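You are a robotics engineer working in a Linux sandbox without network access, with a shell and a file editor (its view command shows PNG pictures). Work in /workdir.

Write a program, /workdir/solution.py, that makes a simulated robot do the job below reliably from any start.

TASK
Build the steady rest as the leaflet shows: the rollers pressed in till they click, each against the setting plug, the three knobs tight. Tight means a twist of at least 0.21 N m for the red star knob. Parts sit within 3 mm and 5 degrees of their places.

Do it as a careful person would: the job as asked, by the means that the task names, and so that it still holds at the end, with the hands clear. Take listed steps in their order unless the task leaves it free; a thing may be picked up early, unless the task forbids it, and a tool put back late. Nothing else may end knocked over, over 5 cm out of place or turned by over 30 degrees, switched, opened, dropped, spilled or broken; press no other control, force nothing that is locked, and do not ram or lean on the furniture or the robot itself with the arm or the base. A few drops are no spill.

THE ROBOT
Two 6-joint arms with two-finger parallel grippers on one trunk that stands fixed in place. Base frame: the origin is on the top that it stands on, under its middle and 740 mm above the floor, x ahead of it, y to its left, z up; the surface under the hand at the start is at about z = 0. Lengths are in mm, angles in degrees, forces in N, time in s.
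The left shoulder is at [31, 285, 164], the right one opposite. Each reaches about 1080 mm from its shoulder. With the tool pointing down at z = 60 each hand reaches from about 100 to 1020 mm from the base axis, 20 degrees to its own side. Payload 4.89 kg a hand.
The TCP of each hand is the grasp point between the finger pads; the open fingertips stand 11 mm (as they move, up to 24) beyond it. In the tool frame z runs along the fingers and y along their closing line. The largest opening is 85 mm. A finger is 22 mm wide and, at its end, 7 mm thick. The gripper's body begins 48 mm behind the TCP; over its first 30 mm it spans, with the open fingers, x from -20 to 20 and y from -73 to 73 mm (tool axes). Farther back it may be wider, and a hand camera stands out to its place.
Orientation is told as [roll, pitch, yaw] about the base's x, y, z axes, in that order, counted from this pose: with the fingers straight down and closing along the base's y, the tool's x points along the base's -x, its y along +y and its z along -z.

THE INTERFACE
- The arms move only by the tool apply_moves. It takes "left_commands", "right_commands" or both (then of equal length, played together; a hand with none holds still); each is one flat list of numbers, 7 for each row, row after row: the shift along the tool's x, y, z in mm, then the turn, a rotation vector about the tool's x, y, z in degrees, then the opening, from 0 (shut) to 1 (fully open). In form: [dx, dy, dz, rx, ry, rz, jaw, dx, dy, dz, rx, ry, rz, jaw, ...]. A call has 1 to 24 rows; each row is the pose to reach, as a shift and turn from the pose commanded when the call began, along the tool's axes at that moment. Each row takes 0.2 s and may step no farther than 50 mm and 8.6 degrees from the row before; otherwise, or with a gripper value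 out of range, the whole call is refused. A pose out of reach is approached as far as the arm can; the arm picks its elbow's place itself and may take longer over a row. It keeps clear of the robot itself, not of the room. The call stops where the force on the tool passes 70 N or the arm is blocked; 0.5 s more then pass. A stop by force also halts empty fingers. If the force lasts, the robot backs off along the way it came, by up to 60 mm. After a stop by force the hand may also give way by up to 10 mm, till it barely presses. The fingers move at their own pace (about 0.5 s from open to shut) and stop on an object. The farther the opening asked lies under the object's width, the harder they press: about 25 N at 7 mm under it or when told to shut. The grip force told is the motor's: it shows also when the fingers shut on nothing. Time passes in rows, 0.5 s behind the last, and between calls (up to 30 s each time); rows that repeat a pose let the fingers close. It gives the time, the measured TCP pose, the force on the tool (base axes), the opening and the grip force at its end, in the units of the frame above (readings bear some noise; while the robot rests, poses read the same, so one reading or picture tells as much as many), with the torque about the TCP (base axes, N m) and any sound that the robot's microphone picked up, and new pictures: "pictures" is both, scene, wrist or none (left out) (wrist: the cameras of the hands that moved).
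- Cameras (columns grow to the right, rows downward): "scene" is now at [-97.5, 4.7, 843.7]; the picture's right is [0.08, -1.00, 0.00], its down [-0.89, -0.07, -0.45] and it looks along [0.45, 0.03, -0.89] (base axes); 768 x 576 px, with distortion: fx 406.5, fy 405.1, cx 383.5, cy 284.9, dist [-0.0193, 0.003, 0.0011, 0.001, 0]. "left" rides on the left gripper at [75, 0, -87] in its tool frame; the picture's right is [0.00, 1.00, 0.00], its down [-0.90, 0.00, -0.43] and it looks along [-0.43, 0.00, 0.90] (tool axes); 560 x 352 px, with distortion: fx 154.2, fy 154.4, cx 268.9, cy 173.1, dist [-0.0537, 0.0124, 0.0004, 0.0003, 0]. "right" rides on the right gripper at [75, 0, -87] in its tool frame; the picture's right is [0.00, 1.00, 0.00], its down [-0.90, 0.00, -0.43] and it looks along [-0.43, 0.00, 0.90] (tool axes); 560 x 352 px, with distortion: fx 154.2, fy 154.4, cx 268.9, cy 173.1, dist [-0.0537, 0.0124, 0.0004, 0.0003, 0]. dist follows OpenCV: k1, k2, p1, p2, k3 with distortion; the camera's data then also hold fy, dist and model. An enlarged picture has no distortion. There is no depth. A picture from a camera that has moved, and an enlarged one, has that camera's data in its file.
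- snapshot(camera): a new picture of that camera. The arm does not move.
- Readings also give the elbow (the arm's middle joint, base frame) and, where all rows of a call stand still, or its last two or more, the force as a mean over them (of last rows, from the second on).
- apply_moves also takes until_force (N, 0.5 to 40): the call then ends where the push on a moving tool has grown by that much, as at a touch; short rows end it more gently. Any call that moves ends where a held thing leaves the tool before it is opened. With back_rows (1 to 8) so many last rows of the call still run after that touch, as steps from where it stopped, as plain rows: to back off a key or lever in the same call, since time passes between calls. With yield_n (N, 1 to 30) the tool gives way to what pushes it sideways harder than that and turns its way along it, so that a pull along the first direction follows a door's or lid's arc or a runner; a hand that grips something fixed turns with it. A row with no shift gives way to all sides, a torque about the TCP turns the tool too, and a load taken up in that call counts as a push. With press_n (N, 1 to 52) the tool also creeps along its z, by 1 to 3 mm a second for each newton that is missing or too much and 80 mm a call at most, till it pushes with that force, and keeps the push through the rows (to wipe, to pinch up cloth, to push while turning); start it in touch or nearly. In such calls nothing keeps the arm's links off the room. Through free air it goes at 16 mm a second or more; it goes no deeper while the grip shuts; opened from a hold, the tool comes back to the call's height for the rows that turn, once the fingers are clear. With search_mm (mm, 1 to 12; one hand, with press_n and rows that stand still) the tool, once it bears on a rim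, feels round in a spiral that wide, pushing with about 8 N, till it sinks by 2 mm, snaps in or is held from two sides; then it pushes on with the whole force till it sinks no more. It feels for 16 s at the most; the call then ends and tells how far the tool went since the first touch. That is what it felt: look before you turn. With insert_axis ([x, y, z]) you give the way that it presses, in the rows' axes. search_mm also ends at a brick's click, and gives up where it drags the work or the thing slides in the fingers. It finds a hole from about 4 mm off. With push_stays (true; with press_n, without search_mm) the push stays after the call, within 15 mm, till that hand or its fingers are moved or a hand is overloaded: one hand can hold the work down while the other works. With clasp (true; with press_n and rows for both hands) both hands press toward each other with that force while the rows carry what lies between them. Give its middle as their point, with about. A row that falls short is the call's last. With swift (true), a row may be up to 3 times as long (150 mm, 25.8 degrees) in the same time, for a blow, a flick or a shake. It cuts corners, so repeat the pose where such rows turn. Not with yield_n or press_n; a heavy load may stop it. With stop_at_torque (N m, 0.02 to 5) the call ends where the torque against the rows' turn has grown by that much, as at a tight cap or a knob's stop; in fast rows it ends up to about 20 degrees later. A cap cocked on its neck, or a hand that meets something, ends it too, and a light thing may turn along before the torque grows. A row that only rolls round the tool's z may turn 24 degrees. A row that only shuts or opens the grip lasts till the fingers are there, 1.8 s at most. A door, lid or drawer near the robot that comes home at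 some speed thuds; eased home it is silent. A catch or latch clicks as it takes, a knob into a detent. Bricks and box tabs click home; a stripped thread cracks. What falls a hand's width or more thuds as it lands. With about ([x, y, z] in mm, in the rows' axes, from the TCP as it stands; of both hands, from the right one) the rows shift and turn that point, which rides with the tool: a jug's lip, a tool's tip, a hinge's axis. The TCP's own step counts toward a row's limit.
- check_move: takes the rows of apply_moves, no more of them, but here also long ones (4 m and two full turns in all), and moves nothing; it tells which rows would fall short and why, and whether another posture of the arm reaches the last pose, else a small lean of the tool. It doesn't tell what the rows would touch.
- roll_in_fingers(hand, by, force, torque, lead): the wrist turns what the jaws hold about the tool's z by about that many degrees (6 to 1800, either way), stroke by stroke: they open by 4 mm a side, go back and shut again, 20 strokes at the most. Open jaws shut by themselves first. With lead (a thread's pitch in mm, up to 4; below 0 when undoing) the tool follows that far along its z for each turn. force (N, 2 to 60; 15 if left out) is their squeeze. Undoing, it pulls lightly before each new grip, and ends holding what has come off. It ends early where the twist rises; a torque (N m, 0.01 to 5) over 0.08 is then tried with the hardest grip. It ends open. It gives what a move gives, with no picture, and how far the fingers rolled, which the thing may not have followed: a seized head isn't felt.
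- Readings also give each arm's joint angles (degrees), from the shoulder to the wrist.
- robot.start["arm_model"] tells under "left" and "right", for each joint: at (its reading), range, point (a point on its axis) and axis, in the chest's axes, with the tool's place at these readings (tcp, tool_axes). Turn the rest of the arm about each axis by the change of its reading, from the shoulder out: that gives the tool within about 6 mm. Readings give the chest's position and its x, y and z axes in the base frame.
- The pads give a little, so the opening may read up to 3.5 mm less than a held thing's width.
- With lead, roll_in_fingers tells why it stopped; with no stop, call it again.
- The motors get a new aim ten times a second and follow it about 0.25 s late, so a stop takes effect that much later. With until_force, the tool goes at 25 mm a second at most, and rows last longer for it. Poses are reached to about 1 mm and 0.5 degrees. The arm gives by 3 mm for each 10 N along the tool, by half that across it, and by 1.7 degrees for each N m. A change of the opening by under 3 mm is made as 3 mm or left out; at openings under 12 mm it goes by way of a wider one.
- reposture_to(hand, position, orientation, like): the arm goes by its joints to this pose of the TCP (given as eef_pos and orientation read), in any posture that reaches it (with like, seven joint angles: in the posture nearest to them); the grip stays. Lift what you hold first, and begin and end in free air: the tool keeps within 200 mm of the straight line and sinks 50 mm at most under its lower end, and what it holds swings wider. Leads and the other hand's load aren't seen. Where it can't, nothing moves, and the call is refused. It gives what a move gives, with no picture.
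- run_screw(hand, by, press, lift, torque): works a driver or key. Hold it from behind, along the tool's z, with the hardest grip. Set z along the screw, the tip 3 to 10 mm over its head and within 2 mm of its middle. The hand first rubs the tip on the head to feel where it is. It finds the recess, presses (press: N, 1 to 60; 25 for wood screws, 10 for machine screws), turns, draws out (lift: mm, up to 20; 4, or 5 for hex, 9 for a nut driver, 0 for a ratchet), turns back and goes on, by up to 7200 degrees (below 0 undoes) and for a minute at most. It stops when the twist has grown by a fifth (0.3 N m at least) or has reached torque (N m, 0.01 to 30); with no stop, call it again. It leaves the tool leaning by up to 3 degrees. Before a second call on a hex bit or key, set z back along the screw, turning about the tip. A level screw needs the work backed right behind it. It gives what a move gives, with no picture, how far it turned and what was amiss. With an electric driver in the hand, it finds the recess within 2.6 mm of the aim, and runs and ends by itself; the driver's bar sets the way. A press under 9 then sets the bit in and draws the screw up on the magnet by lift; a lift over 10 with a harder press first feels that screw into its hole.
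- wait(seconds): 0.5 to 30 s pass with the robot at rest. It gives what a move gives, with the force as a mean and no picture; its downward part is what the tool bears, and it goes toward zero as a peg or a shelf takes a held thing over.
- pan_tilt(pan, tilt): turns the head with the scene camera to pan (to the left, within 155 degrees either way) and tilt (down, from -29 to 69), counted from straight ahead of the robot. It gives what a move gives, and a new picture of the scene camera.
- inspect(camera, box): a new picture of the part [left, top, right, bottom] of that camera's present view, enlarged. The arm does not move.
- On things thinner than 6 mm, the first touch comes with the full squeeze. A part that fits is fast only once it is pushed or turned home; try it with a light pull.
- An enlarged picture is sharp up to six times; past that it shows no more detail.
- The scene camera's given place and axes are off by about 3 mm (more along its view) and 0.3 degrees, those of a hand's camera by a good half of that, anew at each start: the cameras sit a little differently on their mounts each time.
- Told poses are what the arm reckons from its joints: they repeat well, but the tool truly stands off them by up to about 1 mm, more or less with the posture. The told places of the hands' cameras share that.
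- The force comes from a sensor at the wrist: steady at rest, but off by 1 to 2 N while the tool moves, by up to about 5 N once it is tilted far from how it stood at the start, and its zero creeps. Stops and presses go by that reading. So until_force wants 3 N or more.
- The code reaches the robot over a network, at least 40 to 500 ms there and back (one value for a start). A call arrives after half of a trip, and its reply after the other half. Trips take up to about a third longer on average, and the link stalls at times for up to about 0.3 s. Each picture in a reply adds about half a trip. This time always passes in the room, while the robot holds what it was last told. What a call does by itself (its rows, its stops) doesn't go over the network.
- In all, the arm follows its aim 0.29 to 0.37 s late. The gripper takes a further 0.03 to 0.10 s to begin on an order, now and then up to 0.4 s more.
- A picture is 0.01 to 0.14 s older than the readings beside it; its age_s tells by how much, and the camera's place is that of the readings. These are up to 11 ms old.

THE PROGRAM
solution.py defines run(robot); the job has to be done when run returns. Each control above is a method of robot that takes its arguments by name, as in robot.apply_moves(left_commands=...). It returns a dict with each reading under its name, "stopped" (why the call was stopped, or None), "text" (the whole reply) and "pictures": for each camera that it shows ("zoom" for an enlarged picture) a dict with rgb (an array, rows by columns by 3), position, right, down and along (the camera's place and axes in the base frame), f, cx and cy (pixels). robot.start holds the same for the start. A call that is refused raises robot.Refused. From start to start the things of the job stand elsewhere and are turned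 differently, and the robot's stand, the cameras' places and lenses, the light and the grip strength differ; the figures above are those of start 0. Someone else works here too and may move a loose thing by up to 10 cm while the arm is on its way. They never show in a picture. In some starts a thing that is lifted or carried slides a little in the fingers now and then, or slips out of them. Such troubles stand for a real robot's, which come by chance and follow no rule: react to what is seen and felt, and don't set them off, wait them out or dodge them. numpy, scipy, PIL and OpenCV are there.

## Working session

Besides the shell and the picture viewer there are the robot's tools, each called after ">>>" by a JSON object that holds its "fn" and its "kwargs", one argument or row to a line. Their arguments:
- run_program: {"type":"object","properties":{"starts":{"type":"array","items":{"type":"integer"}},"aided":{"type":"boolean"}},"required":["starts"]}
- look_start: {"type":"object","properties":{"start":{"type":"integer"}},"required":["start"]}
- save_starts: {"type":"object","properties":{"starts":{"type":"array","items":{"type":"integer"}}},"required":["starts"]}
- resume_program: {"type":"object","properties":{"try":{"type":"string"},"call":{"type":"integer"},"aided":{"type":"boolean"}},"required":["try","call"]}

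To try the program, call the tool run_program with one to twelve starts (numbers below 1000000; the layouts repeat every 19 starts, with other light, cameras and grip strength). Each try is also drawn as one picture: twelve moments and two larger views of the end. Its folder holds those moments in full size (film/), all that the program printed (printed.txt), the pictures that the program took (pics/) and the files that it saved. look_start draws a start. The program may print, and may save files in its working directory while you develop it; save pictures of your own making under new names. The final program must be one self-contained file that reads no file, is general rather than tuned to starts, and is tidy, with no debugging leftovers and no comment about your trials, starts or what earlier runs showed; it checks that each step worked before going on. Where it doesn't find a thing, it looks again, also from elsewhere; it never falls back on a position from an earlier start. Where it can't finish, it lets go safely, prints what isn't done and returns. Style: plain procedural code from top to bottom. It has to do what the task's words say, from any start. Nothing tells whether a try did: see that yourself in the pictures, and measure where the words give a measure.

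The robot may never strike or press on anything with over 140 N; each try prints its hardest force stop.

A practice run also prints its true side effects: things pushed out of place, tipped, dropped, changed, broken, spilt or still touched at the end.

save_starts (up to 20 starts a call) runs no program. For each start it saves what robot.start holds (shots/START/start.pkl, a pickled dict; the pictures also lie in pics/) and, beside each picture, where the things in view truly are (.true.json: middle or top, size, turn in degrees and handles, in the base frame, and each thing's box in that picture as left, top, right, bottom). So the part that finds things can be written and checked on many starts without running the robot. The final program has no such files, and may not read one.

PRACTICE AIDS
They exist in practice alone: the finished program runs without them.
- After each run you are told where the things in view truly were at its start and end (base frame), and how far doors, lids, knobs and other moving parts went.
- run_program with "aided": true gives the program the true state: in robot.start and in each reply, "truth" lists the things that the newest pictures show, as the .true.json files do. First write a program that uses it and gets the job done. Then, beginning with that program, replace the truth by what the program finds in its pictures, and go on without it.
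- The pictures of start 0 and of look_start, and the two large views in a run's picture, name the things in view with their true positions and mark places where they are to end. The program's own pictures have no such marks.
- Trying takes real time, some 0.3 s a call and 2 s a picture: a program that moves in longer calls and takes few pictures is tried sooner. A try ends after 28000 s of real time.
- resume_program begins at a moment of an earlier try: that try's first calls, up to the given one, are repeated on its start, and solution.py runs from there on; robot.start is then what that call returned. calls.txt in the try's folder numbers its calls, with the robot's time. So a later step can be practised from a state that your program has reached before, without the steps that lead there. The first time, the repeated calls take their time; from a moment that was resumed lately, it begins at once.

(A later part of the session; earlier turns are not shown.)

```bash
cd /workdir && sed -n 520,1080p solution.py
```

```text
        level[(x > 8) & (np.abs(y) < 205)] = 200.0
    return level


def locate(pictures, kind, centre, reach, fixed, known):
    """The pose, any way up and at any height, in which a part near the centre best explains the pictures.
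    Many poses are drawn where the colour fits, half of them let down on the ground; the better ones
    are jolted, less and less, and the best is kept."""
    random, total, corners = np.random.default_rng(0), 1500, solid(kind)[::2, :3]
    fields = []
    for picture in pictures:
        image, free = smoothed(picture, 1.0), unexplained(picture, known)
        fields.append((colour_masks(image)[COLOUR[kind]] * free, edge_field(image, 0.04) * free[..., None]))
    scale = pictures[0]["f"] / np.linalg.norm(centre - pictures[0]["position"])
    at = np.c_[centre[:2] + random.uniform(-reach, reach, (90000, 2)), random.uniform(6, 92, 90000)]
    shares = [sample(cv2.GaussianBlur(mask, (0, 0), 4 * scale), project(picture, at).reshape(300, 300, 2))
              for picture, (mask, _) in zip(pictures, fields)]
    filled = np.prod(np.array(shares) + 0.02, axis=0, dtype=float).ravel() ** 1.5
    filled = filled * (at[:, 2] > ground(fixed, at) + 5) + 1e-12
    at = random.choice(at, 6 * total, p=filled / filled.sum())
    angles = random.uniform(0, 360, at.shape)
    if kind in ("arm", "plug"):
        angles[:, :2] = random.choice([0, 90], (len(at), 2), p=[0.75, 0.25]) + random.normal(0, 12, (len(at), 2))
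    axes = turn("xyz", angles)
    at -= axes @ BULK[kind]
    at[::2, 2] = ground(fixed, at[::2]) - (axes[::2, 2] @ corners.T).min(1)

    def rate(views, margin):
        points = at[:, None] + corners @ axes.transpose(0, 2, 1)
        sunk = np.maximum(0, (ground(fixed, points) - points[..., 2]).max(1) - margin)
        return np.mean([likeness(*view, kind, at, axes, margin) for view in views], axis=0) - sunk / 40

    for count, step in zip(np.geomspace(total / 3, 4, 22).astype(int), np.geomspace(6, 0.4, 22)):
        blur = 0.4 * step * scale
        gain = (1 + blur) ** 0.6
        views = [(picture, cv2.GaussianBlur(mask, (0, 0), blur), gain * cv2.GaussianBlur(field, (0, 0), blur))
                 for picture, (mask, field) in zip(pictures, fields)]
        best = np.repeat(np.argsort(-rate(views, 1.2 + 0.6 * step))[:count], total // count)
        jolted = (np.diff(best, prepend=-1) == 0)[:, None]
        jolt = jolted * random.normal(0, step, (len(best), 6)) * random.uniform(0, 1.5, (len(best), 1))
        flips = turn("xy", jolted * random.choice([0, 90, 180, 270], (len(best), 2), p=[0.88, 0.03, 0.06, 0.03]))
        middle = at[best] + axes[best] @ BULK[kind] + jolt[:, :3]
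        axes = axes[best] @ Rotation.from_rotvec(jolt[:, 3:] * 2 / np.array(SIZE[kind])[[1, 0, 0]]).as_matrix() @ flips
        at = middle - axes @ BULK[kind]
        score = rate(views, 1.2 + 0.6 * step)
        pick = score.reshape(count, -1).argmax(1) + np.arange(0, len(best), total // count)
        at, axes = at[pick], axes[pick]
    best = score[pick].argmax()
    return right_way_up(pictures, {"kind": kind, "at": at[best], "axes": axes[best], "score": score[pick][best]})


# ---------------------------------------------------------------- moving the hands

def tool_axes(pose):
    return turn("z", pose[3]) @ DOWN @ turn("y", pose[4])


def wrist_zero(hand, pose):
    """The yaw at which the hand's last joint is in the middle of its range."""
    reach = (pose[:3] - WRIST_LENGTH * tool_axes(pose)[:, 2])[:2] - hand["base"]
    offset = np.arcsin(min(1.0, hand["offset"] / np.hypot(*reach)))
    side = SIDE[hand["name"]]
    return wrap(bearing(reach) + 20 * side) - 20 * side + side * np.degrees(offset)


def wrist_turn(hand, pose):
    """How far a pose turns the hand's last joint from the middle of its range."""
    return wrap(pose[3] - wrist_zero(hand, pose))


def unwound(hand, pose):
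    """The same pose, its yaw counted as the wrist has to turn."""
    return np.array([*pose[:3], wrist_zero(hand, pose) + wrist_turn(hand, pose), pose[4]])


def note(hand, reply):
    """Keeps the hand's readings from a reply."""
    name = hand["name"]
    hand["at"] = np.array(reply[name + "_eef_pos"], float)
    hand["axes"] = turn("xyz", reply[name + "_orientation"]) @ DOWN
    hand["force"] = np.array(reply[name + "_force"], float)
    hand["width"] = reply[name + "_gripper_width"]
    hand["heard"] += str(reply.get("heard", ""))
    hand["stopped"] = reply["stopped"]


def adopt_reading(hand):
    """Takes the measured pose as the commanded one."""
    axes = hand["axes"]
    pitch = np.degrees(np.arctan2(axes[2, 0], -axes[2, 2]))
    hand["pose"] = unwound(hand, np.array([*hand["at"], bearing(axes[:, 1]) - 90, pitch]))
    hand["aim_axes"] = axes


def new_hand(robot, name):
    model = robot.start["arm_model"][name]
    points = np.array(model["point"]) + robot.start["chest position"]
    picture = robot.start["pictures"][name]
    hand = {"robot": robot, "name": name, "base": points[0, :2], "heard": "", "opening": 85.0,
            "offset": abs((points[5] - points[0]) @ model["axis"][1]),
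            "mount": np.zeros(6), "frame": None, "held": None, "lens": picture}
    note(hand, robot.start)
    adopt_reading(hand)
    hand["eye"] = hand["axes"].T @ (picture["position"] - hand["at"])
    hand["eye_axes"] = view_axes(picture) @ hand["axes"]
    return hand


def rows_for(hand, poses):
    """The poses as rows for the robot; the turns are counted on past half a circle."""
    rows, before = [], np.zeros(3)
    for pose in poses:
        shift = hand["aim_axes"].T @ (pose[:3] - hand["pose"][:3])
        rotation = Rotation.from_matrix(hand["aim_axes"].T @ tool_axes(pose)).as_rotvec(degrees=True)
        if np.linalg.norm(rotation - before) > 180:
            rotation *= 1 - 360 / np.linalg.norm(rotation)
        rows += [*shift, *rotation, min(1.0, hand["opening"] / 85)]
        before = rotation
    return {hand["name"] + "_commands": [float(value) for value in rows]}


def steps_along(start, waypoints, step, turn_step):
    poses = []
    for goal in waypoints:
        change = np.array(goal, float) - start
        count = int(np.ceil(max(np.linalg.norm(change[:3]) / step, np.hypot(*change[3:]) / turn_step, 1)))
        poses += [start + change * (i + 1) / count for i in range(count)]
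        start = poses[-1]
    return poses


def move(hand, *waypoints, step=45.0, turn_step=8.0, settle=0, **options):
    """Moves through the waypoints; False if the move was stopped or fell short."""
    poses = steps_along(hand["pose"], waypoints, step, turn_step)
    poses += poses[-1:] * settle
    while poses:
        count = 1
        while count < min(24, len(poses)) and np.abs(poses[count] - hand["pose"])[3:].sum() < 170:
            count += 1
        batch, poses = poses[:count], poses[count:]
        reply = hand["robot"].apply_moves(**rows_for(hand, batch), **options)
        note(hand, reply)
        if reply["stopped"] or "out of reach" in reply["text"]:
            adopt_reading(hand)
            return False
        hand["pose"], hand["aim_axes"] = batch[-1].copy(), tool_axes(batch[-1])
        miss = hand["at"] - hand["pose"][:3]
        if not poses and np.linalg.norm(hand["force"]) < 5:
            hand["pose"][:3] += miss * (1.0 if np.linalg.norm(miss) > 2.5 else 0.25)
    return True


def raised(pose, by):
    return np.array(pose, float) + [0, 0, by, 0, 0]


def at_height(pose, z):
    return raised(pose, z - pose[2])


def slid(pose, shift):
    return np.array(pose, float) + [shift[0], shift[1], 0, 0, 0]


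def set_opening(hand, opening):
    hand["opening"] = opening
    move(hand, hand["pose"], settle=2)


def lower(hand, z, force, step=5.0):
    """Goes straight down to that height, or till the hand bears on something; True if it got there."""
    return move(hand, at_height(hand["pose"], z), step=step, until_force=force)


def centre_over(hand, pose):
    """Takes up the last tenths of a millimetre between the hand and the pose, as seen from above."""
    for _ in range(3):
        if apart(pose, hand["at"]) > 0.2:
            move(hand, slid(hand["pose"], pose[:3] - hand["at"]), settle=1)


def high_pose(hand, direction):
    """A pose high over the bench, at that direction from the hand's base."""
    pose = np.array([*(hand["base"] + 430 * heading(direction)[:2]), 400, 0, 0])
    return pose + [0, 0, 0, wrist_zero(hand, pose), 0]


def swing(hand, direction):
    """Swings the hand round its base, high over the bench, to point that way."""
    start = bearing(hand["pose"][:2] - hand["base"])
    angles = np.linspace(start, direction, int(abs(direction - start) / 25) + 2)
    return move(hand, at_height(hand["pose"], 400), *[high_pose(hand, angle) for angle in angles])


# ---------------------------------------------------------------- keeping clear of things

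def blocks(thing):
    """Upright blocks that enclose a thing: rows of x, y, yaw, half length, half width, rounding, top."""
    kind, yaw = thing["kind"], bearing(thing["axes"][:, 0])
    if kind == "frame":
        rows = [(10, 0, 0, 120, 115, 0, 11), (0, 0, 0, 0, 0, 103, RING_TOP), (115, 0, 0, 22, 82, 0, 50),
                (BENCH_DEPTH + 500, 0, 0, 500, 2000, 0, 2000)]
        for angle in STATIONS:
            rows += [(*(turn("z", angle) @ [81, y, 0])[:2], angle, 20, 3, 0, 39) for y in (-15, 15)]
            rows += [(*(STUD_RADIUS * heading(angle))[:2], 0, 0, 0, 4, 54)]
    elif kind == "rack":
        rows = [(0, 0, 0, 19.5, 73, 0, 15), (0, 0, 0, 11, 94, 0, 8)]
    elif kind == "leaflet":
        rows = [(100 + z / 5, 0, 0, 100 - z / 5, 212, 0, z + 30) for z in range(0, 250, 30)]
    else:
        half = np.abs(turn("z", -yaw) @ thing["axes"]) @ SIZE[kind] / 2
        rounding = min(half[:2]) if kind != "arm" and abs(thing["axes"][2, 2]) > 0.9 else 0
        rows = [(0, 0, 0, half[0] - rounding, half[1] - rounding, rounding, thing["at"][2] + half[2])]
    return [(*(thing["at"] + turn("z", yaw) @ [x, y, 0])[:2], yaw + angle, *size) for x, y, angle, *size in rows]


def obstacles(world, but=None):
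    things = [*world["fixed"].values(), *world["loose"], *world["built"].values()]
    bases = [(*hand["base"], 0, 0, 0, 76, 190) for hand in world["hands"].values()]
    return np.array(bases + [row for thing in things if thing is not but for row in blocks(thing)])


def gap(rows, balls):
    """The least distance between the blocks and the balls (rows of x, y, z, radius)."""
    dx, dy = balls[:, :1] - rows[:, 0], balls[:, 1:2] - rows[:, 1]
    cos, sin = np.cos(np.radians(rows[:, 2])), np.sin(np.radians(rows[:, 2]))
    along, across = np.abs(dx * cos + dy * sin) - rows[:, 3], np.abs(dy * cos - dx * sin) - rows[:, 4]
    beside = np.hypot(np.maximum(along, 0), np.maximum(across, 0)) + np.minimum(np.maximum(along, across), 0)
    beside, above = beside - rows[:, 5], balls[:, 2:3] - rows[:, 6]
    distance = np.hypot(np.maximum(beside, 0), np.maximum(above, 0)) + np.minimum(np.maximum(beside, above), 0)
    return (distance - balls[:, 3:]).min()


def hand_balls(hand, pose, opening):
    """Balls that fill the fingers, the gripper, its camera, the wrist and what the hand holds."""
    balls = [(x, side * (opening / 2 + radius), FINGER_LENGTH - back, radius)
             for back, radius in ((3.5, 3.5), (12, 4.5), (22, 6), (35, 9), (52, 15))
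             for x in (radius - 11, 0, 11 - radius) for side in (-1, 1)]
    balls += [(0, y, -68, 24) for y in (-48, 0, 48)] + [(0, 0, z, 46) for z in (-115, -160, -200)]
    balls += [(72, y, -100, 28) for y in (-20, 20)]
    if hand["held"]:
        size = np.array(SIZE[hand["held"]["kind"]])
        balls += [(*point_of(hand["held"], share * (size - size.min()) / 2), 0.7 * size[1])
                  for share in np.linspace(-1, 1, 5)]
    balls, axes = np.array(balls), tool_axes(pose)
    balls[:, :3] = pose[:3] + balls[:, :3] @ axes.T
    side = SIDE[hand["name"]]
    sideways = heading(wrist_zero(hand, pose) - 90 * side)
    link = side * np.cross(axes[:, 2], sideways)
    wrist = pose[:3] - WRIST_LENGTH * axes[:, 2]
    knuckle = wrist + 100 * link / np.linalg.norm(link)
    return np.vstack([balls, [[*point, 62] for point in (wrist, knuckle, knuckle - hand["offset"] * sideways)]])


def clearance(rows, hand, pose, opening):
    """How far the hand stays from the blocks; its wrist has to stay well above the bench, too."""
    balls = hand_balls(hand, pose, opening)
    return min(gap(rows, balls), balls[-3:, 2].min() - 110)


def arc(hand, start, goal, pull):
    """Poses from start to goal round the hand's base, drawn in toward it by pull at their middle."""
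    ends = np.array([[apart(pose, hand["base"]), bearing(pose[:2] - hand["base"]), *pose[2:]]
                     for pose in (start, goal)])
    poses = []
    for share in np.linspace(0, 1, min(12, int(apart(start, goal) / 90 + abs(goal[3] - start[3]) / 80) + 2)):
        radius, angle, *rest = ends[0] + share * (ends[1] - ends[0])
        radius -= pull * np.sin(np.pi * share)
        poses.append(np.array([*(hand["base"] + radius * heading(angle)[:2]), *rest]))
    return poses


def route(world, hand, goal, spare=False):
    """Waypoints up, over and down to the goal that touch nothing and that the arm can reach, or None.
    With spare, it also has to reach all round the goal and above it."""
    rows, start, goal = obstacles(world), hand["pose"], unwound(hand, goal)
    opening, checks = max(hand["width"], hand["opening"]), 0
    around = [slid(goal, 10 * heading(way)) for way in range(0, 360, 90)]
    around += [raised(goal, by) for by in (15, 30, 45, 65)]
    margin = min(6, clearance(rows[:2], hand, start, opening), clearance(rows[:2], hand, goal, opening))
    for height in (50, 65, 80, 100, 120, 150, 220, 320):
        for pull in (0, 70, -70, 140):
            path = arc(hand, at_height(start, max(start[2], height)), at_height(goal, max(goal[2], height)), pull)
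            if any(clearance(rows, hand, pose, opening) < margin - 0.1 for pose in steps_along(path[0], path, 15, 12)):
                continue
            verdict = hand["robot"].check_move(**rows_for(hand, path + [goal] + spare * around))["text"]
            if "fall short" not in verdict:
                return path + [goal]
            checks += 1
            if checks == 5 or "no clear posture" in verdict:
                return None
    return None


def travel(world, hand, goal):
    """Goes to the goal; False if there is no way to it."""
    path = route(world, hand, goal)
    if path is None:
        return False
    path = [pose for before, pose in zip([hand["pose"]] + path, path) if np.abs(pose - before).max() > 0.05]
    arrived = not path or move(hand, *path, step=32.0 if hand["held"] else 45.0, settle=1)
    require_grip(hand)
    require(arrived, "the hand was stopped on its way")
    return True


# ---------------------------------------------------------------- looking round

def park(world):
    """Swings the working hand back, out of the scene camera's view."""
    hand = world["hand"]
    if hand:
        travel(world, hand, high_pose(hand, np.clip(bearing(hand["pose"][:2] - hand["base"]), -55, 55)))
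        require(swing(hand, 140 * SIDE[hand["name"]]), "the hand can't get back")
        world["hand"] = None


def survey(world):
    """Finds the frame, the rack, the leaflet and the loose parts with the scene camera,
    and the places where a part may have fallen."""
    park(world)
    robot, middle, reach = world["robot"], np.array([320.0, 0.0]), (400, 600)
    view = robot.pan_tilt(pan=0, tilt=62)["pictures"]["scene"]
    framing = (world["first look"] or [view])[0]
    pictures = [view] + [enlarge(robot, "scene", framing, square((325, y), 320, 0) * [1.1, 1, 1]) for y in (230, -270)]
    frame = match(pictures, [resting("frame", middle, yaw) for yaw in range(-60, 60, 3)], reach, 2.0)[0]
    require(frame["score"] > 0.25, "the frame is not in view")
    frame = refine(pictures[1:], frame, [3, 3, 0, 0, 0, 3], spans=(3, 2, 2))
    behind = point_of(frame, [180, 0, 0])
    leaflet = match(pictures, [resting("leaflet", behind, yaw) for yaw in range(-25, 26)], (150, 300), 2.0)[0]
    rack = match(pictures, [resting("rack", middle, yaw) for yaw in range(0, 180, 4)], reach, 2.0)[0]
    rack = refine(pictures[1:], rack, [3, 3, 0, 0, 0, 3], spans=(3, 2, 2))
    world["fixed"] = {"frame": frame, **{thing["kind"]: thing for thing in (leaflet, rack) if thing["score"] > 0.5}}
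    world["loose"] = [part for kind in PARTS for part in spot(pictures, kind, middle, reach)
                      if 110 < apart(part["at"], frame["at"]) < WORK_RADIUS]
    world["first look"] = world["first look"] or pictures
    known = world["loose"] + list(world["built"].values())
    changes = changed_spots(world["first look"], pictures, known, middle, reach)
    world["hints"] = [(place, 40) for place in changes[:10]]
    world["hints"][4:4] = [(place, 110) for place in world["last place"] + [frame["at"]]]
    for hand in world["hands"].values():
        if hand["frame"]:
            anchor(world, hand["frame"])


def anchor(world, frame):
    """Shifts what the scene camera saw, so that its frame stands where a hand's camera found it."""
    shift = frame["at"] - world["fixed"]["frame"]["at"]
    for thing in [*world["fixed"].values(), *world["loose"]]:
        thing["at"] = thing["at"] + shift


def calibrate(world, hand):
    """Measures the frame, and how the hand's camera sits on its mount, in views from three sides."""
    frame, pictures = world["fixed"]["frame"], []
    zero = wrist_zero(hand, np.array([*frame["at"], 0, 0]))
    for yaw in zero + np.array([0, -110, 110]):
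        if travel(world, hand, np.array([*(frame["at"] + 45 * heading(yaw))[:2], 165, yaw, 0])):
            pictures.append(hand_picture(hand, frame["at"], 112))
    require(len(pictures) > 1, "the frame is out of reach")
    seen = np.concatenate([match([picture], [frame], 30, 1.0)[0]["at"][:2] - frame["at"][:2] for picture in pictures])
    sums = np.vstack([np.c_[np.eye(2), -(view_axes(picture).T @ hand["eye_axes"])[:2, :2]] for picture in pictures])
    rough = np.insert(np.linalg.lstsq(sums, seen, rcond=None)[0], [2] * 4 + [4] * 4, 0)
    frame, edges = shifted(frame, rough, np.eye(3)), outline(frame, pictures[0]["position"])

    def model(values):
        moved = shifted(frame, values, np.eye(3))
        return [(remount(picture, hand, rough[6:] + values[6:12]), placed(edges, moved["axes"], moved["at"]))
                for picture in steadied(pictures, values[12:])]

    spread = [3, 3, 0, 0, 0, 3] + [2, 2, 3, 0.2, 0.2, 0.2] + [0.4] * 2 * len(pictures)
    values, support = fit_edges(pictures, model, spread, (8, 6, 4, 3, 2, 2))
    require(support > 0.55, "the frame can't be made out")
    hand["mount"], hand["frame"] = rough[6:] + values[6:12], shifted(frame, values, np.eye(3))
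    anchor(world, hand["frame"])


def use_hand(world, name):
    """Makes that hand the working one."""
    hand = world["hands"][name]
    if world["hand"] is not hand:
        park(world)
        world["hand"] = hand
        hand["opening"] = 45.0
        require(swing(hand, 0), "the hand was stopped on its way")
    if hand["frame"] is None:
        calibrate(world, hand)
    return hand


def any_hand(world):
    return use_hand(world, world["hand"]["name"] if world["hand"] else "right")


def look_at(world, hand, centre, radius, count):
    """Pictures of a place from different sides. Of two, the first is from as straight above as can be."""
    rows, pictures, options = obstacles(world), [], []
    for shift, way in [(0, 0)] + [(shift, way) for shift in (55, 110) for way in range(0, 360, 45)]:
        for yaw in range(0, 360, 30):
            pose = np.array([*(centre + shift * heading(way))[:2], centre[2] + max(95, 30 + radius), yaw, 0])
            eye = pose[:3] + tool_axes(pose) @ hand["eye"]
            x, y, z = (centre - eye) @ tool_axes(pose)
            if -0.7 < x / z < 0.25 and abs(y / z) < 0.6 and abs(wrist_turn(hand, pose)) < 165:
                options.append((unwound(hand, pose), eye, shift))

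    def merit(option):
        pose, eye, shift = option
        others = [apart(eye, picture["position"]) for picture in pictures]
        spread = min(130, *others) if others else -abs(apart(eye, centre) - (0 if count == 2 else 75))
        return spread - shift / 3 - abs(pose[3] - hand["pose"][3]) / 8

    hand["opening"] = 85.0 if count > 2 else 45.0
    options = [option for option in options if clearance(rows, hand, option[0], hand["opening"]) > 6]
    while options and len(pictures) < count:
        options.sort(key=merit)
        pose, eye, _ = options.pop()
        if travel(world, hand, pose):
            pictures.append(hand_picture(hand, centre, radius))
            options = [option for option in options if apart(option[1], eye) > 40]
    return pictures


def hands_for(world, at):
    """The hands' names, the likelier one for that place first."""
    current = world["hand"]["name"] if world["hand"] else "right"
    return sorted([current, OTHER[current]], key=lambda name: not 250 < apart(at, world["hands"][name]["base"]) < 780)


def views_of(world, centre, radius, count):
    """Pictures of a place from whichever hand can get to see it; none if neither can."""
    for name in hands_for(world, centre):
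        pictures = look_at(world, use_hand(world, name), centre, radius, count)
        if len(pictures) > 1:
            return pictures
    return []


def upright_part(world, guess):
    """The part as it stands upright on the mat or in the rack near the guess, or None."""
    kind = guess["kind"]
    pictures = views_of(world, guess["at"], 62 if kind == "arm" else 42, 2)
    if not pictures:
        return None
    part = match(pictures[:1], spun(resting(kind, guess["at"])), 20, 0.5)[0]
    fits = [refine(pictures, dict(part, at=part["at"] + floor * UP), [3, 3, 0, 0, 0, 5])
            for floor in ((0, RACK_FLOOR) if kind == "roller" else (0,))]
    part = max(fits, key=lambda fit: fit["support"])
    if kind == "arm" and scale_marks(pictures, part) < SCALE_SHOWS:
        return None
    return part if part["support"] > (0.6 if kind == "arm" else 0.45) else None


def stray_part(world, kind, centre, reach):
    """A part that isn't known yet, however and wherever it rests within reach of the centre, or None."""
    things = [*world["fixed"].values(), *world["loose"], *world["built"].values()]
    known = [thing for thing in things if COLOUR.get(thing["kind"]) == COLOUR[kind]]
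    part = {"at": np.array([centre[0], centre[1], 25.0])}
    for reach, least in ((reach, 0.36), (15, 0.45)):
        pictures = views_of(world, part["at"], min(120, reach + max(SIZE[kind]) / 2 + 10), 3)
        if not pictures:
            return None
        part = locate(pictures, kind, part["at"], reach, world["fixed"], known)
        if part["score"] < least:
            return None
    if tilt(part) < 20 and lies_low(part):
        part["axes"] = turn("z", bearing(part["axes"][:, 0]))
    return part if sum(apart(part["at"], place) < 15 for place in world["missed"]) < 2 else None


def likely_part(world, kind):
    """Measures a part of that kind at one of the places that the scene camera gave, or gives None.
    If one is missing, that one is looked for first: it may have fallen where it is in the way."""
    frame = world["fixed"]["frame"]
    guesses = sorted((part for part in world["loose"] if part["kind"] == kind),
                     key=lambda part: part.get("rank", 0) + apart(part["at"], frame["at"])
                     - (1000 * part.get("score", 0) if kind == "plug" else 0))
    wanted = (1 if kind == "plug" else len(STATIONS)) - sum(key[0] == kind for key in world["built"])
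    part = None
    while part is None and (guesses or world["hints"]):
        if world["hints"] and len(guesses) < wanted:
            part = stray_part(world, kind, *world["hints"].pop(0))
        else:
            guess = guesses.pop(0)
            part = upright_part(world, guess) if tilt(guess) < 20 else None
            world["loose"] = [other for other in world["loose"] if other is not guess]
            if part is None:
                world["hints"][:0] = [(guess["at"], 40), (guess["at"], 110)]
    return part


def find_part(world, kind):
    """Measures a loose part of that kind. If none is where it was seen, the scene camera looks again;
    then the hands search the whole bench."""
    part = likely_part(world, kind)
    if part is None:
        survey(world)
        part = likely_part(world, kind)
    frame = world["fixed"]["frame"]
    world["unsearched"].sort(key=lambda place: apart(place, frame["at"]))
    while part is None:
        require(world["unsearched"], f"no loose {kind} is to be found")
        place = world["unsearched"].pop(0)
        if apart(place, frame["at"]) < WORK_RADIUS - 60:
            part = stray_part(world, kind, place, 110)
    world["loose"].append(part)
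    return part


# ---------------------------------------------------------------- taking parts and putting them down

def require_grip(hand):
    if hand["held"] and hand["width"] < 5:
        kind, hand["held"] = hand["held"]["kind"], None
        raise Setback(f"the {kind} slipped out of the fingers")


def in_hand(hand, pose=None):
    """The held part in the base frame, at the measured pose or at the given one."""
    at, axes = (hand["at"], hand["axes"]) if pose is None else (pose[:3], tool_axes(pose))
    return dict(hand["held"], at=at + axes @ hand["held"]["at"], axes=axes @ hand["held"]["axes"])


def hold(hand, part):
    """Keeps where a part lies in the hand."""
    hand["held"] = dict(part, at=hand["axes"].T @ (part["at"] - hand["at"]), axes=hand["axes"].T @ part["axes"])


def grasp_at(point, yaw, pitch, depth):
    """The pose with the pads over the point and the fingertips that far under it, short of the bench."""
    pose = np.array([0, 0, 0, yaw, pitch], float)
    axes = tool_axes(pose)
    pose[:2] = (point - axes @ [0, 0, FINGER_LENGTH - 8])[:2]
    pose[2] = max(point[2] - depth, 1.5) - axes[2, 2] * FINGER_LENGTH + 11 * abs(axes[2, 0])
    return pose


def grip_yaws(part):
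    """The yaws at which the fingers close across a part."""
    if part["kind"] == "arm":
        along = part["axes"][:, 0 if abs(part["axes"][2, 0]) < 0.8 else 2]
    elif 20 < tilt(part) < 160:
        along = part["axes"][:, 2]
    else:
        return range(0, 360, 15)
    return bearing(along) + np.array([0, 180])


def working_grasps(part):
    """Grasps from straight above, in which an upright part is put on the frame."""
    point = point_of(part, GRIP_POINT[part["kind"]])
    return [grasp_at(point, yaw, 0, GRIP_DEPTH[part["kind"]]) for yaw in grip_yaws(part)]


def turning_grasps(part):
    """Leaning grasps from which the hand turns a part up by as much as a quarter:
    the side that it comes from goes on top."""
    kind, yaws = part["kind"], grip_yaws(part)
    if len(yaws) == 2 and kind != "plug" and (kind != "arm" or abs(part["axes"][2, 0]) >= 0.8):
        yaws = yaws[:1]
    point, pitch = point_of(part, BULK[kind]), LEAN * min(tilt(part), 90) / 90
    return [grasp_at(point + heading(yaw) * max(0, 14.4 - extent(part, heading(yaw)) / 2), yaw, pitch, 13)
```

```bash
cd /workdir && sed -n 1080,1614p solution.py
```

```text
    return [grasp_at(point + heading(yaw) * max(0, 14.4 - extent(part, heading(yaw)) / 2), yaw, pitch, 13)
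            for yaw in yaws]


def shifting_grasps(part):
    """Any grasps that serve to take a part from where it is to a free spot.
    An arm may be met aslant at the end that is nearer to the wrist: the pads then square it up."""
    point, grasps = point_of(part, BULK[part["kind"]]), []
    lengthwise = part["kind"] == "arm" and abs(part["axes"][2, 0]) < 0.8
    for slant, share, pitch in product(range(0, 360, 15), (0, -0.2, 0.2, -0.37, 0.37), (0, -20, 20, -42, 42, LEAN)):
        yaw, aslant = grip_yaws(part)[0] + slant, abs(wrap(slant, 180)) * lengthwise
        along = part["axes"][:, 0] if lengthwise else heading(yaw)
        if aslant == 0 or (aslant <= 45 and abs(share) > 0.3 and share * pitch * along @ heading(yaw) >= 0):
            grasps += [grasp_at(point + share * extent(part, along) * along, yaw, pitch, depth + abs(pitch) / 10)
                       for depth in ((7, 4, 1, -2) if pitch == 0 else (7,))]
    return grasps


def opening_for(part, pose):
    across = tool_axes(pose)[:, 1]
    beyond_pads = 36 * abs(across @ part["axes"][:, 0]) if part["kind"] == "arm" else 0
    return extent(part, across) - beyond_pads + 10


def alike(pose, other):
    return apart(pose, other) < 15 and abs(wrap(pose[3] - other[3])) < 25


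def best_grasp(world, hand, part, poses):
    """The best of the grasps that the hand can reach, or None: roomy, upright, square and well down
    over the part's middle, with little turning, and unlike those that have failed."""
    rows, ranked, middle = obstacles(world, but=part), [], point_of(part, BULK[part["kind"]])
    for pose in poses:
        opening, wound = opening_for(part, pose), abs(wrist_turn(hand, pose))
        room = clearance(rows, hand, pose, opening)
        failures = sum(alike(pose, other) or alike(pose + [0, 0, 0, 180, 0], other) for other in world["failed"])
        if room > max(1 if pose[4] else -1, (opening - 45) / 2) and wound < (135 if pose[4] else 170) and failures < 2:
            pad = pose[:3] + tool_axes(pose) @ [0, 0, FINGER_LENGTH - 8]
            turning = abs(unwound(hand, pose)[3] - hand["pose"][3]) + wound + 10 * abs(pose[4])
            cost = turning / 100 + np.linalg.norm(pad - middle) / 1.5 + opening / 4 - min(room, 10) + 5 * failures
            ranked.append((cost, pose))
    tried = []
    for _, pose in sorted(ranked, key=lambda option: option[0]):
        if not any(alike(pose, other) and pose[4] == other[4] for other in tried):
            if route(world, dict(hand, opening=opening_for(part, pose)), pose, spare=True):
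                return unwound(hand, pose)
            tried.append(pose)
    return None


def choose_grasp(world, part, grasps):
    """A hand that can get at the part with one of grasps(hand, part), and that grasp; or None, None."""
    for name in hands_for(world, part["at"]):
        hand = use_hand(world, name)
        grasp = best_grasp(world, hand, part, grasps(hand, part))
        if grasp is not None:
            return hand, grasp
    return None, None


def take(world, hand, part, grasp):
    """Goes down on the grasp, shuts the fingers and lifts the part."""
    hand["opening"] = opening_for(part, grasp)
    world["failed"].append(grasp)
    require(any(travel(world, hand, raised(grasp, by)) for by in (65, 40, 15)), f"the {part['kind']} is out of reach")
    move(hand, grasp, step=5.0, until_force=5)
    require(hand["at"][2] < grasp[2] + 4 + abs(grasp[4]) / 20,
            f"the fingers came down on something by the {part['kind']}")
    set_opening(hand, 0.0)
    if hand["width"] < 5:
        world["missed"].append(part["at"])
        raise Setback(f"the fingers missed the {part['kind']}")
    slant = wrap(grasp[3] - grip_yaws(part)[0], 180) if part["kind"] == "arm" else 0
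    hold(hand, dict(part, axes=turn("z", slant) @ part["axes"]))
    hand["held"]["at"][1] = 0.0
    world["loose"] = [other for other in world["loose"] if other is not part]
    lifted = move(hand, raised(hand["pose"], 15), step=5.0, until_force=15)
    require_grip(hand)
    if not lifted:
        let_go(hand)
        raise Setback(f"the {part['kind']} is caught")
    world["failed"].pop()


def let_go(hand, rise=30.0):
    """Opens the fingers a little and draws them straight up."""
    hand["held"] = None
    set_opening(hand, min(85.0, hand["width"] + 12))
    move(hand, raised(hand["pose"], rise), step=10.0)


def set_down(world, hand, pitch, next_grasps=None):
    """Puts the held part on a free spot of the mat, the hand at that pitch, so that one of next_grasps
    can follow; False if there is no such spot."""
    rows, spots = obstacles(world), []
    for x in range(170, 480, 25):
        for y in range(-400, 401, 25):
            room = gap(rows, np.array([[x, y, 0, SIZE[hand["held"]["kind"]][0] / 2]]))
            if (room > 25 and 340 < apart((x, y), hand["base"]) < 760
                    and apart((x, y), world["hands"][OTHER[hand["name"]]]["base"]) > BASE_ROOM):
                spots.append((apart((x, y), hand["at"]) / 6 - min(room, 60), x, y))
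    for _, x, y in sorted(spots)[:60:2]:
        zero = wrist_zero(hand, np.array([x, y, 0, 0, 0]))
        for yaw in sorted(zero + np.arange(-120, 121, 30), key=lambda yaw: abs(yaw - hand["pose"][3])):
            pose = np.array([x, y, 0, yaw, pitch], float)
            pose[:3] += [x, y, extent(in_hand(hand, pose), UP) / 2] - in_hand(hand, pose)["at"]
            part = in_hand(hand, pose)
            if clearance(rows, hand, pose, 45) < 12:
                continue
            if next_grasps and best_grasp(world, hand, part, next_grasps(hand, part)) is None:
                continue
            if travel(world, hand, raised(pose, 15)):
                lower(hand, pose[2] + 5, 3, step=2.5)
                lower(hand, pose[2] - 10, 3, step=0.7)
                require_grip(hand)
                world["loose"].append(dict(in_hand(hand), rank=-1000))
                let_go(hand, 40)
                return True
    return False


def drag_free(world, part):
    """Drags a part that is too hemmed in to be gripped toward more room, under the shut fingertips."""
    hand, rows = use_hand(world, hands_for(world, part["at"])[0]), obstacles(world, but=part)
    points = placed(solid(part["kind"])[:, :6], part["axes"], part["at"])[:, :3]
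    walls, balls = rows[rows[:, 6] > points[:, 2].min() + 4], np.c_[points, np.zeros(len(points))]
    shift = max((35 * heading(way) for way in range(0, 360, 15)),
                key=lambda shift: gap(walls, balls + [*shift / 3, 0]) + gap(walls, balls + [*shift, 0]))
    body, along = point_of(part, BULK[part["kind"]]), SIZE[part["kind"]][0] * part["axes"][:, 0]
    poses = [grasp_at(np.array([*(body + share * along)[:2], points[:, 2].max()]), yaw, 0, 0)
             for share in (0, -0.3, 0.3) for yaw in range(0, 360, 15)]
    poses.sort(key=lambda pose: abs(wrist_turn(hand, pose)) / 100 + apart(pose, body) / 10)
    hand["opening"] = 0.0
    for pose in [pose for pose in poses if clearance(rows, hand, pose, 0) > 1][:8]:
        if travel(world, hand, raised(pose, 30)):
            if not lower(hand, pose[2] - 12, 4, step=1.5) and hand["at"][2] < pose[2] + 5:
                move(hand, *[hand["pose"]] * 4, slid(hand["pose"], shift), step=3.0, press_n=8)
                adopt_reading(hand)
                part["at"] = part["at"] + shift / 2
            move(hand, raised(hand["pose"], 30), step=10.0)
            return


def prepare(world, kind, suits=lambda hand, part, grasp: True):
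    """Finds an upright part of that kind, with a hand and a grasp that suits. A part that lies, stands
    on its head or can't be taken so is first turned, or put on a free spot."""
    def useful_grasps(hand, part):
        if tilt(part) < 20:
            return [pose for pose in working_grasps(part) if suits(hand, part, pose)]
        return turning_grasps(part)

    for _ in range(6):
        part = find_part(world, kind)
        hand, grasp = choose_grasp(world, part, useful_grasps) if lies_low(part) else (None, None)
        if hand and tilt(part) < 20:
            return hand, part, grasp
        if hand:
            pitch = grasp[4] * (1 - 90 / LEAN)
        else:
            hand, grasp = choose_grasp(world, part, lambda hand, part: shifting_grasps(part))
            if hand is None:
                part["rank"] = 1000
                drag_free(world, part)
                continue
            pitch = grasp[4]
        take(world, hand, part, grasp)
        require(set_down(world, hand, pitch, useful_grasps), "there is no free spot on the mat")
    raise Setback(f"the {kind} can't be got at")


def fetch(world, kind, **options):
    """Takes an upright part of that kind, and gives the hand that holds it."""
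    hand, part, grasp = prepare(world, kind, **options)
    take(world, hand, part, grasp)
    return hand


def fit_held(picture, part, axes):
    """Where the picture shows a held part. Unless it has clearly slid, it keeps its height and lean."""
    sunk = [dict(part, at=part["at"] + depth * axes[:, 2]) for depth in (0, 3, 6, 9)]
    if part["kind"] == "knob":
        sunk = [dict(guess, axes=match([picture], spun(guess), 8, 0.3)[0]["axes"]) for guess in sunk]
    part = sunk.pop(0)
    arm = part["axes"] @ GRIP_POINT[part["kind"]]
    guesses = [shifted(part, np.array([0, 0, 0, 0, lean, 0]), axes) for lean in (0, -8, 8, -16, 16)]
    guesses = [dict(guess, at=guess["at"] + arm - guess["axes"] @ GRIP_POINT[part["kind"]]) for guess in guesses]
    kept = refine([picture], part, [2, 1, 0, 0, 0, 3], axes)
    moved = [refine([picture], guess, [3, 1, 3, 0, 6, 3], axes)
             for guess in (kept, *sunk, match([picture], guesses, 12, 0.3)[0])]
    best = max(moved, key=lambda fit: fit["support"])
    return best if best["support"] > kept["support"] + 0.06 else kept


def measure_held(hand):
    """Measures how the part lies in the fingers now."""
    part = in_hand(hand)
    kind = part["kind"]
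    picture = hand_picture(hand, point_of(part, [0, 0, SIZE[kind][2] / 2 - 5]), 45 if kind == "arm" else 28)
    part = fit_held(picture, part, hand["axes"])
    require(part["support"] > 0.4 and tilt(part) < 25, f"the {kind} has shifted in the fingers")
    hold(hand, part)


# ---------------------------------------------------------------- building

def seat_of(world, hand, kind, angle):
    """Where a part is put on the frame, as this hand sees the frame."""
    if kind == "roller":
        arm = world["built"]["arm", angle]
        return dict(arm, kind="roller", at=point_of(arm, HOLE) + UP)
    radius, foot = {"plug": (0, SOCKET_FLOOR), "arm": (STUD_RADIUS - 14, RING_TOP),
                    "knob": (STUD_RADIUS, RING_TOP + SIZE["arm"][2])}[kind]
    yaw = bearing(hand["frame"]["axes"][:, 0]) + angle
    seat = resting(kind, hand["frame"]["at"] + radius * heading(yaw), yaw)
    return dict(seat, at=seat["at"] + foot * UP)


def pose_to_seat(hand, seat, yaw):
    """The pose, of about that yaw, which puts the held part on the seat."""
    held = hand["held"]
    pose = np.array([0, 0, 0, yaw, np.degrees(np.arctan2(held["axes"][0, 2], -held["axes"][2, 2]))])
    require(abs(pose[4]) < 25, f"the {held['kind']} is askew in the fingers")
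    if held["kind"] == "arm":
        pose[3] += bearing(seat["axes"][:, 0]) - bearing(tool_axes(pose) @ held["axes"][:, 0])
    pose[:3] = seat["at"] - tool_axes(pose) @ held["at"]
    return unwound(hand, pose)


def yaw_at(hand, at, angle):
    """A yaw for working at a roller: the fingers close across the arm, the camera outward if the wrist allows."""
    pose = np.array([*at, bearing(hand["frame"]["axes"][:, 0]) + angle + 180, 0])
    return unwound(hand, pose if abs(wrist_turn(hand, pose)) < 165 else pose - [0, 0, 0, 180, 0])[3]


def bring_over(world, hand, seat, yaw, height):
    """Carries the part to that height over its seat and measures how it lies in the fingers."""
    require(travel(world, hand, raised(pose_to_seat(hand, seat, yaw), height)), "the frame is out of reach")
    measure_held(hand)


def insert(hand, seat, yaw, depth, play, force):
    """Lowers the held part by depth into its seat; True if it gets within play of it."""
    pose = pose_to_seat(hand, seat, yaw)
    move(hand, at_height(pose, hand["pose"][2]), raised(pose, depth + 2.5), step=5.0, settle=1, until_force=force)
    centre_over(hand, pose)
    lower(hand, pose[2] - 5, force, step=1.0)
    require_grip(hand)
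    return hand["at"][2] - pose[2] < play


def feel_in(hand, seat, yaw, play):
    """Feels round on the rim for the way in; True if the part gets within play of its seat."""
    robot = hand["robot"]
    note(hand, robot.apply_moves(**rows_for(hand, [hand["pose"]] * 3), press_n=6, search_mm=3))
    note(hand, robot.apply_moves(**rows_for(hand, [hand["pose"]] * 6), press_n=1))
    adopt_reading(hand)
    require_grip(hand)
    return hand["at"][2] - pose_to_seat(hand, seat, yaw)[2] < play


def fit_seated(pictures, seat, lifts):
    """The part on its seat, or up to the last of the lifts above it, as the pictures show it; or None."""
    fits = []
    for lift in lifts:
        guess = dict(seat, at=seat["at"] + lift * UP)
        guess = match(pictures[:1], spun(guess) if seat["kind"] == "knob" else [guess], 14, 0.5)[0]
        level = refine(pictures, guess, [3, 3, 0, 0, 0, 3])
        fits.append((level, refine(pictures, level, [3, 3, 4, 3, 3, 3])))
    level, free = max(fits, key=lambda pair: pair[0]["support"])
    offset = (level["at"] - seat["at"]) @ seat["axes"]
    in_place = abs(offset[0]) < {"roller": 14, "arm": 9}.get(seat["kind"], 2.5) and abs(offset[1]) < 2.5
    if in_place and free["support"] > 0.45 and abs(free["at"][2] - level["at"][2]) < 2.5 and tilt(free) < 4:
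        return level
    return None


def on_seat(world, kind, angle, lifts=(0,)):
    """Looks at a seat from two sides, and gives the part that sits there, or None."""
    hand = any_hand(world)
    seat = seat_of(world, hand, kind, angle)
    pictures = look_at(world, hand, seat["at"], 55 if kind == "arm" else 35, 2)
    require(len(pictures) > 1, "there is no room to look")
    return fit_seated(pictures, seat, lifts)


def put_plug(world):
    hand = fetch(world, "plug")
    seat = seat_of(world, hand, "plug", 0)
    yaw = wrist_zero(hand, np.array([*seat["at"], 0, 0]))
    bring_over(world, hand, seat, yaw, 30)
    require(insert(hand, seat, yaw, 14, 2.5, 8) or feel_in(hand, seat, yaw, 2.5), "the plug doesn't go into the socket")
    let_go(hand)


def set_plug(world, angle, again):
    plug = again and on_seat(world, "plug", angle)
    if not plug:
        put_plug(world)
        plug = on_seat(world, "plug", angle)
    require(plug, "the plug doesn't sit in the socket")
    world["built"]["plug", angle] = plug


def put_arm(world, angle):
    def suits(hand, part, grasp):
        seat = seat_of(world, hand, "arm", angle)
        yaw = grasp[3] + bearing(seat["axes"][:, 0]) - bearing(part["axes"][:, 0])
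        return abs(wrist_turn(hand, np.array([*point_of(seat, GRIP_POINT["arm"]), yaw, 0]))) < 168

    hand = fetch(world, "arm", suits=suits)
    seat = seat_of(world, hand, "arm", angle)
    bring_over(world, hand, seat, 0, 35)
    require(insert(hand, seat, 0, 22, 3, 5) or feel_in(hand, seat, 0, 3), "the arm doesn't go over its stud")
    let_go(hand)


def set_arm(world, angle, again):
    arm = again and on_seat(world, "arm", angle)
    if not arm:
        put_arm(world, angle)
        arm = on_seat(world, "arm", angle)
    require(arm, "the arm doesn't lie between its rails")
    world["built"]["arm", angle] = arm


def press_till_click(world, hand, angle):
    """Presses down harder and harder till the roller clicks, and eases off again."""
    touch = hand["pose"]
    for depth in np.arange(3, 13, 1.5):
        if "snap" in hand["heard"] or touch[2] - hand["at"][2] > 3.5:
            break
        move(hand, raised(touch, -depth), step=1.5, settle=1)
    move(hand, at_height(touch, hand["at"][2]))
    if "snap" in hand["heard"]:
        world["clicked"].add(angle)


def put_roller(world, angle):
    hand = fetch(world, "roller")
    seat, arm = seat_of(world, hand, "roller", angle), world["built"]["arm", angle]
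    yaw = yaw_at(hand, seat["at"], angle)
    bring_over(world, hand, seat, yaw, 36)
    picture = hand_picture(hand, point_of(arm, [-15, 0, 7]), 36)
    seen = refine([picture], match([picture], [arm], 14, 0.4)[0], [2, 2, 0, 0, 0, 2])
    require(seen["support"] > 0.3, "the arm's hole can't be made out")
    world["built"]["arm", angle] = seen
    seat = seat_of(world, hand, "roller", angle)
    hand["heard"] = ""
    require(insert(hand, seat, yaw, 11, 4.5, 6) or feel_in(hand, seat, yaw, 4.5), "the roller doesn't go into its hole")
    press_till_click(world, hand, angle)
    let_go(hand)


def push_roller_home(world, roller, angle):
    """Presses a roller that stands in its hole with the shut fingers."""
    hand = any_hand(world)
    hand["opening"], hand["heard"] = 0.0, ""
    pose = np.array([*roller["at"], yaw_at(hand, roller["at"], angle), 0])
    require(travel(world, hand, raised(pose, 48)), "the roller is out of reach")
    lower(hand, pose[2] + 30, 3, step=1.0)
    press_till_click(world, hand, angle)
    move(hand, raised(hand["pose"], 30), step=10.0)


def set_roller(world, angle, again):
    roller = again and on_seat(world, "roller", angle)
    if not roller:
        world["clicked"].discard(angle)
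        put_roller(world, angle)
        roller = on_seat(world, "roller", angle)
    require(roller, "the roller doesn't stand in its hole")
    if angle not in world["clicked"]:
        push_roller_home(world, roller, angle)
    require(angle in world["clicked"], "the roller didn't click")
    world["built"]["roller", angle] = roller


def measure_gaps(world, hand):
    """How far each roller stands off the plug, as seen from straight above."""
    built = world["built"]
    plug = built["plug", 0]
    yaws = wrist_zero(hand, np.array([*plug["at"], 0, 0])) + np.array([90, -90, 0, 140])
    poses = [np.array([*(plug["at"] + 75 * heading(yaw))[:2], 135, yaw, 0])
             for yaw in sorted(yaws, key=lambda yaw: abs(yaw - hand["pose"][3]))]
    hand["opening"] = 45.0
    require(any(travel(world, hand, pose) for pose in poses), "there is no room to look")
    picture = hand_picture(hand, plug["at"] + 15 * UP, 48)
    for key in [("plug", 0)] + [("roller", angle) for angle in STATIONS]:
        part = refine([picture], match([picture], [built[key]], 14, 0.4)[0], [2, 2, 0, 0, 0, 0])
        require(part["support"] > 0.4, f"the {key[0]} can't be made out")
        built[key] = part
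    gaps = {angle: apart(built["roller", angle]["at"], built["plug", 0]["at"]) - ROLLER_RADIUS for angle in STATIONS}
    return gaps


def slide_to_plug(world, hand, angle, distance):
    """Takes a roller and slides it, with its arm, till it bears on the plug."""
    roller = world["built"]["roller", angle]
    inward = -heading(bearing(hand["frame"]["axes"][:, 0]) + angle)
    grasp = np.array([*roller["at"][:2], working_grasps(roller)[0][2], yaw_at(hand, roller["at"], angle), 0])
    hand["opening"] = 32.0
    require(travel(world, hand, raised(grasp, 25)), "the roller is out of reach")
    require(move(hand, grasp, step=5.0, until_force=5), "the fingers came down on something by the roller")
    set_opening(hand, 0.0)
    move(hand, slid(hand["pose"], (distance + 1.3) * inward), step=1.0, settle=1, until_force=12)
    let_go(hand)


def close_gaps(world):
    """Sets the rollers whose knobs aren't tight yet against the plug."""
    hand = any_hand(world)
    for _ in range(5):
        gaps = measure_gaps(world, hand)
        wide = [angle for angle in STATIONS if gaps[angle] > TOUCHING and ("knob", angle) not in world["built"]]
        if not wide:
            return
        for angle in wide:
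            slide_to_plug(world, hand, angle, gaps[angle])
    raise Setback("a roller stands off the plug")


def put_knob(world, angle):
    """Starts a knob on its stud with one long turn, and tries it with a light pull."""
    hand = fetch(world, "knob")
    seat = seat_of(world, hand, "knob", angle)
    yaw = wrist_zero(hand, np.array([*seat["at"], 0, 0])) + 140
    bring_over(world, hand, seat, yaw, 30)
    require(insert(hand, seat, yaw, 8, 10, 3), "the knob doesn't get to its stud")
    start = hand["pose"]
    middle = tool_axes(start) @ hand["held"]["at"]
    move(hand, *[start + [*(middle - turn("z", -by) @ middle - (1 + by * PITCH / 360) * UP), -by, 0]
                 for by in range(0, 281, 20)])
    turned = hand["pose"]
    caught = not move(hand, raised(turned, 5), step=0.5, until_force=5)
    require_grip(hand)
    require(caught, "the knob's thread didn't catch")
    move(hand, raised(turned, 1), settle=1)
    hand["held"] = None


def reach_round(world, knob):
    """Brings the open fingers down round a knob that sits on its stud."""
    hand = any_hand(world)
    grasp = working_grasps(knob)[0]
    grasp[3] = wrist_zero(hand, grasp)
    hand["opening"] = 42.0
    require(travel(world, hand, raised(grasp, 30)), "the knob is out of reach")
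    require(move(hand, grasp, step=5.0, until_force=5), "the fingers came down on something by the knob")


def roll_knob(hand, by):
    """Turns the knob between the fingers by up to that angle, and draws back; True if it got tight."""
    lead, torque = (PITCH, TIGHT) if by > 0 else (-PITCH, 3 * TIGHT)
    while by:
        share = min(by, 1800)
        note(hand, hand["robot"].roll_in_fingers(hand=hand["name"], by=share, force=15, torque=torque, lead=lead))
        by = 0 if hand["stopped"] else by - share
    tight = "torque" in str(hand["stopped"])
    adopt_reading(hand)
    let_go(hand)
    return tight


def set_knob(world, angle, again):
    """Sets the rollers against the plug and tightens a knob. One that is down already is first eased."""
    knob = again and on_seat(world, "knob", angle, lifts=(0, 4, 8))
    if again and not knob:
        prepare(world, "knob")
    elif knob and knob["at"][2] < seat_of(world, world["hand"], "knob", angle)["at"][2] + 2:
        reach_round(world, knob)
        roll_knob(world["hand"], -180)
    close_gaps(world)
    if knob:
        reach_round(world, knob)
    else:
        put_knob(world, angle)
    tight = roll_knob(world["hand"], 5400)
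    knob = on_seat(world, "knob", angle)
    require(knob and tight, "the knob isn't tight")
    require(measure_gaps(world, world["hand"])[angle] < 2 * TOUCHING, "the roller has come off the plug")
    world["built"]["knob", angle] = knob


def free_hand(world):
    """Puts down what the working hand holds, on the mat or else where it is, and opens the fingers."""
    hand = world["hand"]
    if hand is None:
        return
    world["last place"] = [hand["at"]]
    if hand["held"] and move(hand, raised(hand["pose"], 25), step=5.0, until_force=15):
        if set_down(world, hand, hand["pose"][4]):
            return
        lower(hand, 20, 4)
    let_go(hand)


def do_step(world, step, angle):
    """Tries a step till it has worked, after each setback with a free hand and a fresh look; False if it never does."""
    world["unsearched"] = [(x, y) for x in range(100, 700, 180) for y in range(-540, 541, 180)]
    world["missed"], world["failed"] = [], []
    for attempt in range(ATTEMPTS):
        try:
            if attempt or not world["fixed"]:
                free_hand(world)
                survey(world)
            step(world, angle, attempt > 0)
            return True
        except (Setback, ValueError, world["robot"].Refused) as setback:
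            print(f"Setback: {setback}.")
    return False


def withdraw(world):
    """Leaves the hands empty and well clear of the work."""
    for _ in range(3):
        try:
            free_hand(world)
            park(world)
            return
        except (Setback, ValueError, world["robot"].Refused) as setback:
            print(f"Setback: {setback}.")


def run(robot):
    world = {"robot": robot, "hands": {name: new_hand(robot, name) for name in SIDE}, "hand": None,
             "fixed": {}, "loose": [], "built": {}, "clicked": set(), "first look": None, "last place": []}
    for name, hand in world["hands"].items():
        swing(hand, 140 * SIDE[name])
    steps = [("the plug", set_plug, 0)]
    for kind, step in (("arm", set_arm), ("roller", set_roller), ("knob", set_knob)):
        steps += [(f"{kind} {number}", step, angle) for number, angle in enumerate(STATIONS, 1)]
    while steps and do_step(world, *steps[0][1:]):
        steps.pop(0)
    withdraw(world)
    print("Not done: " + ", ".join(name for name, _, _ in steps) + "." if steps else "The steady rest is built.")
```

```bash
cd /workdir && cp solution.py /tmp/final_034.py && md5sum solution.py
```

```text
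121146e6317e27681d98f2937a6b40e3  solution.py
```

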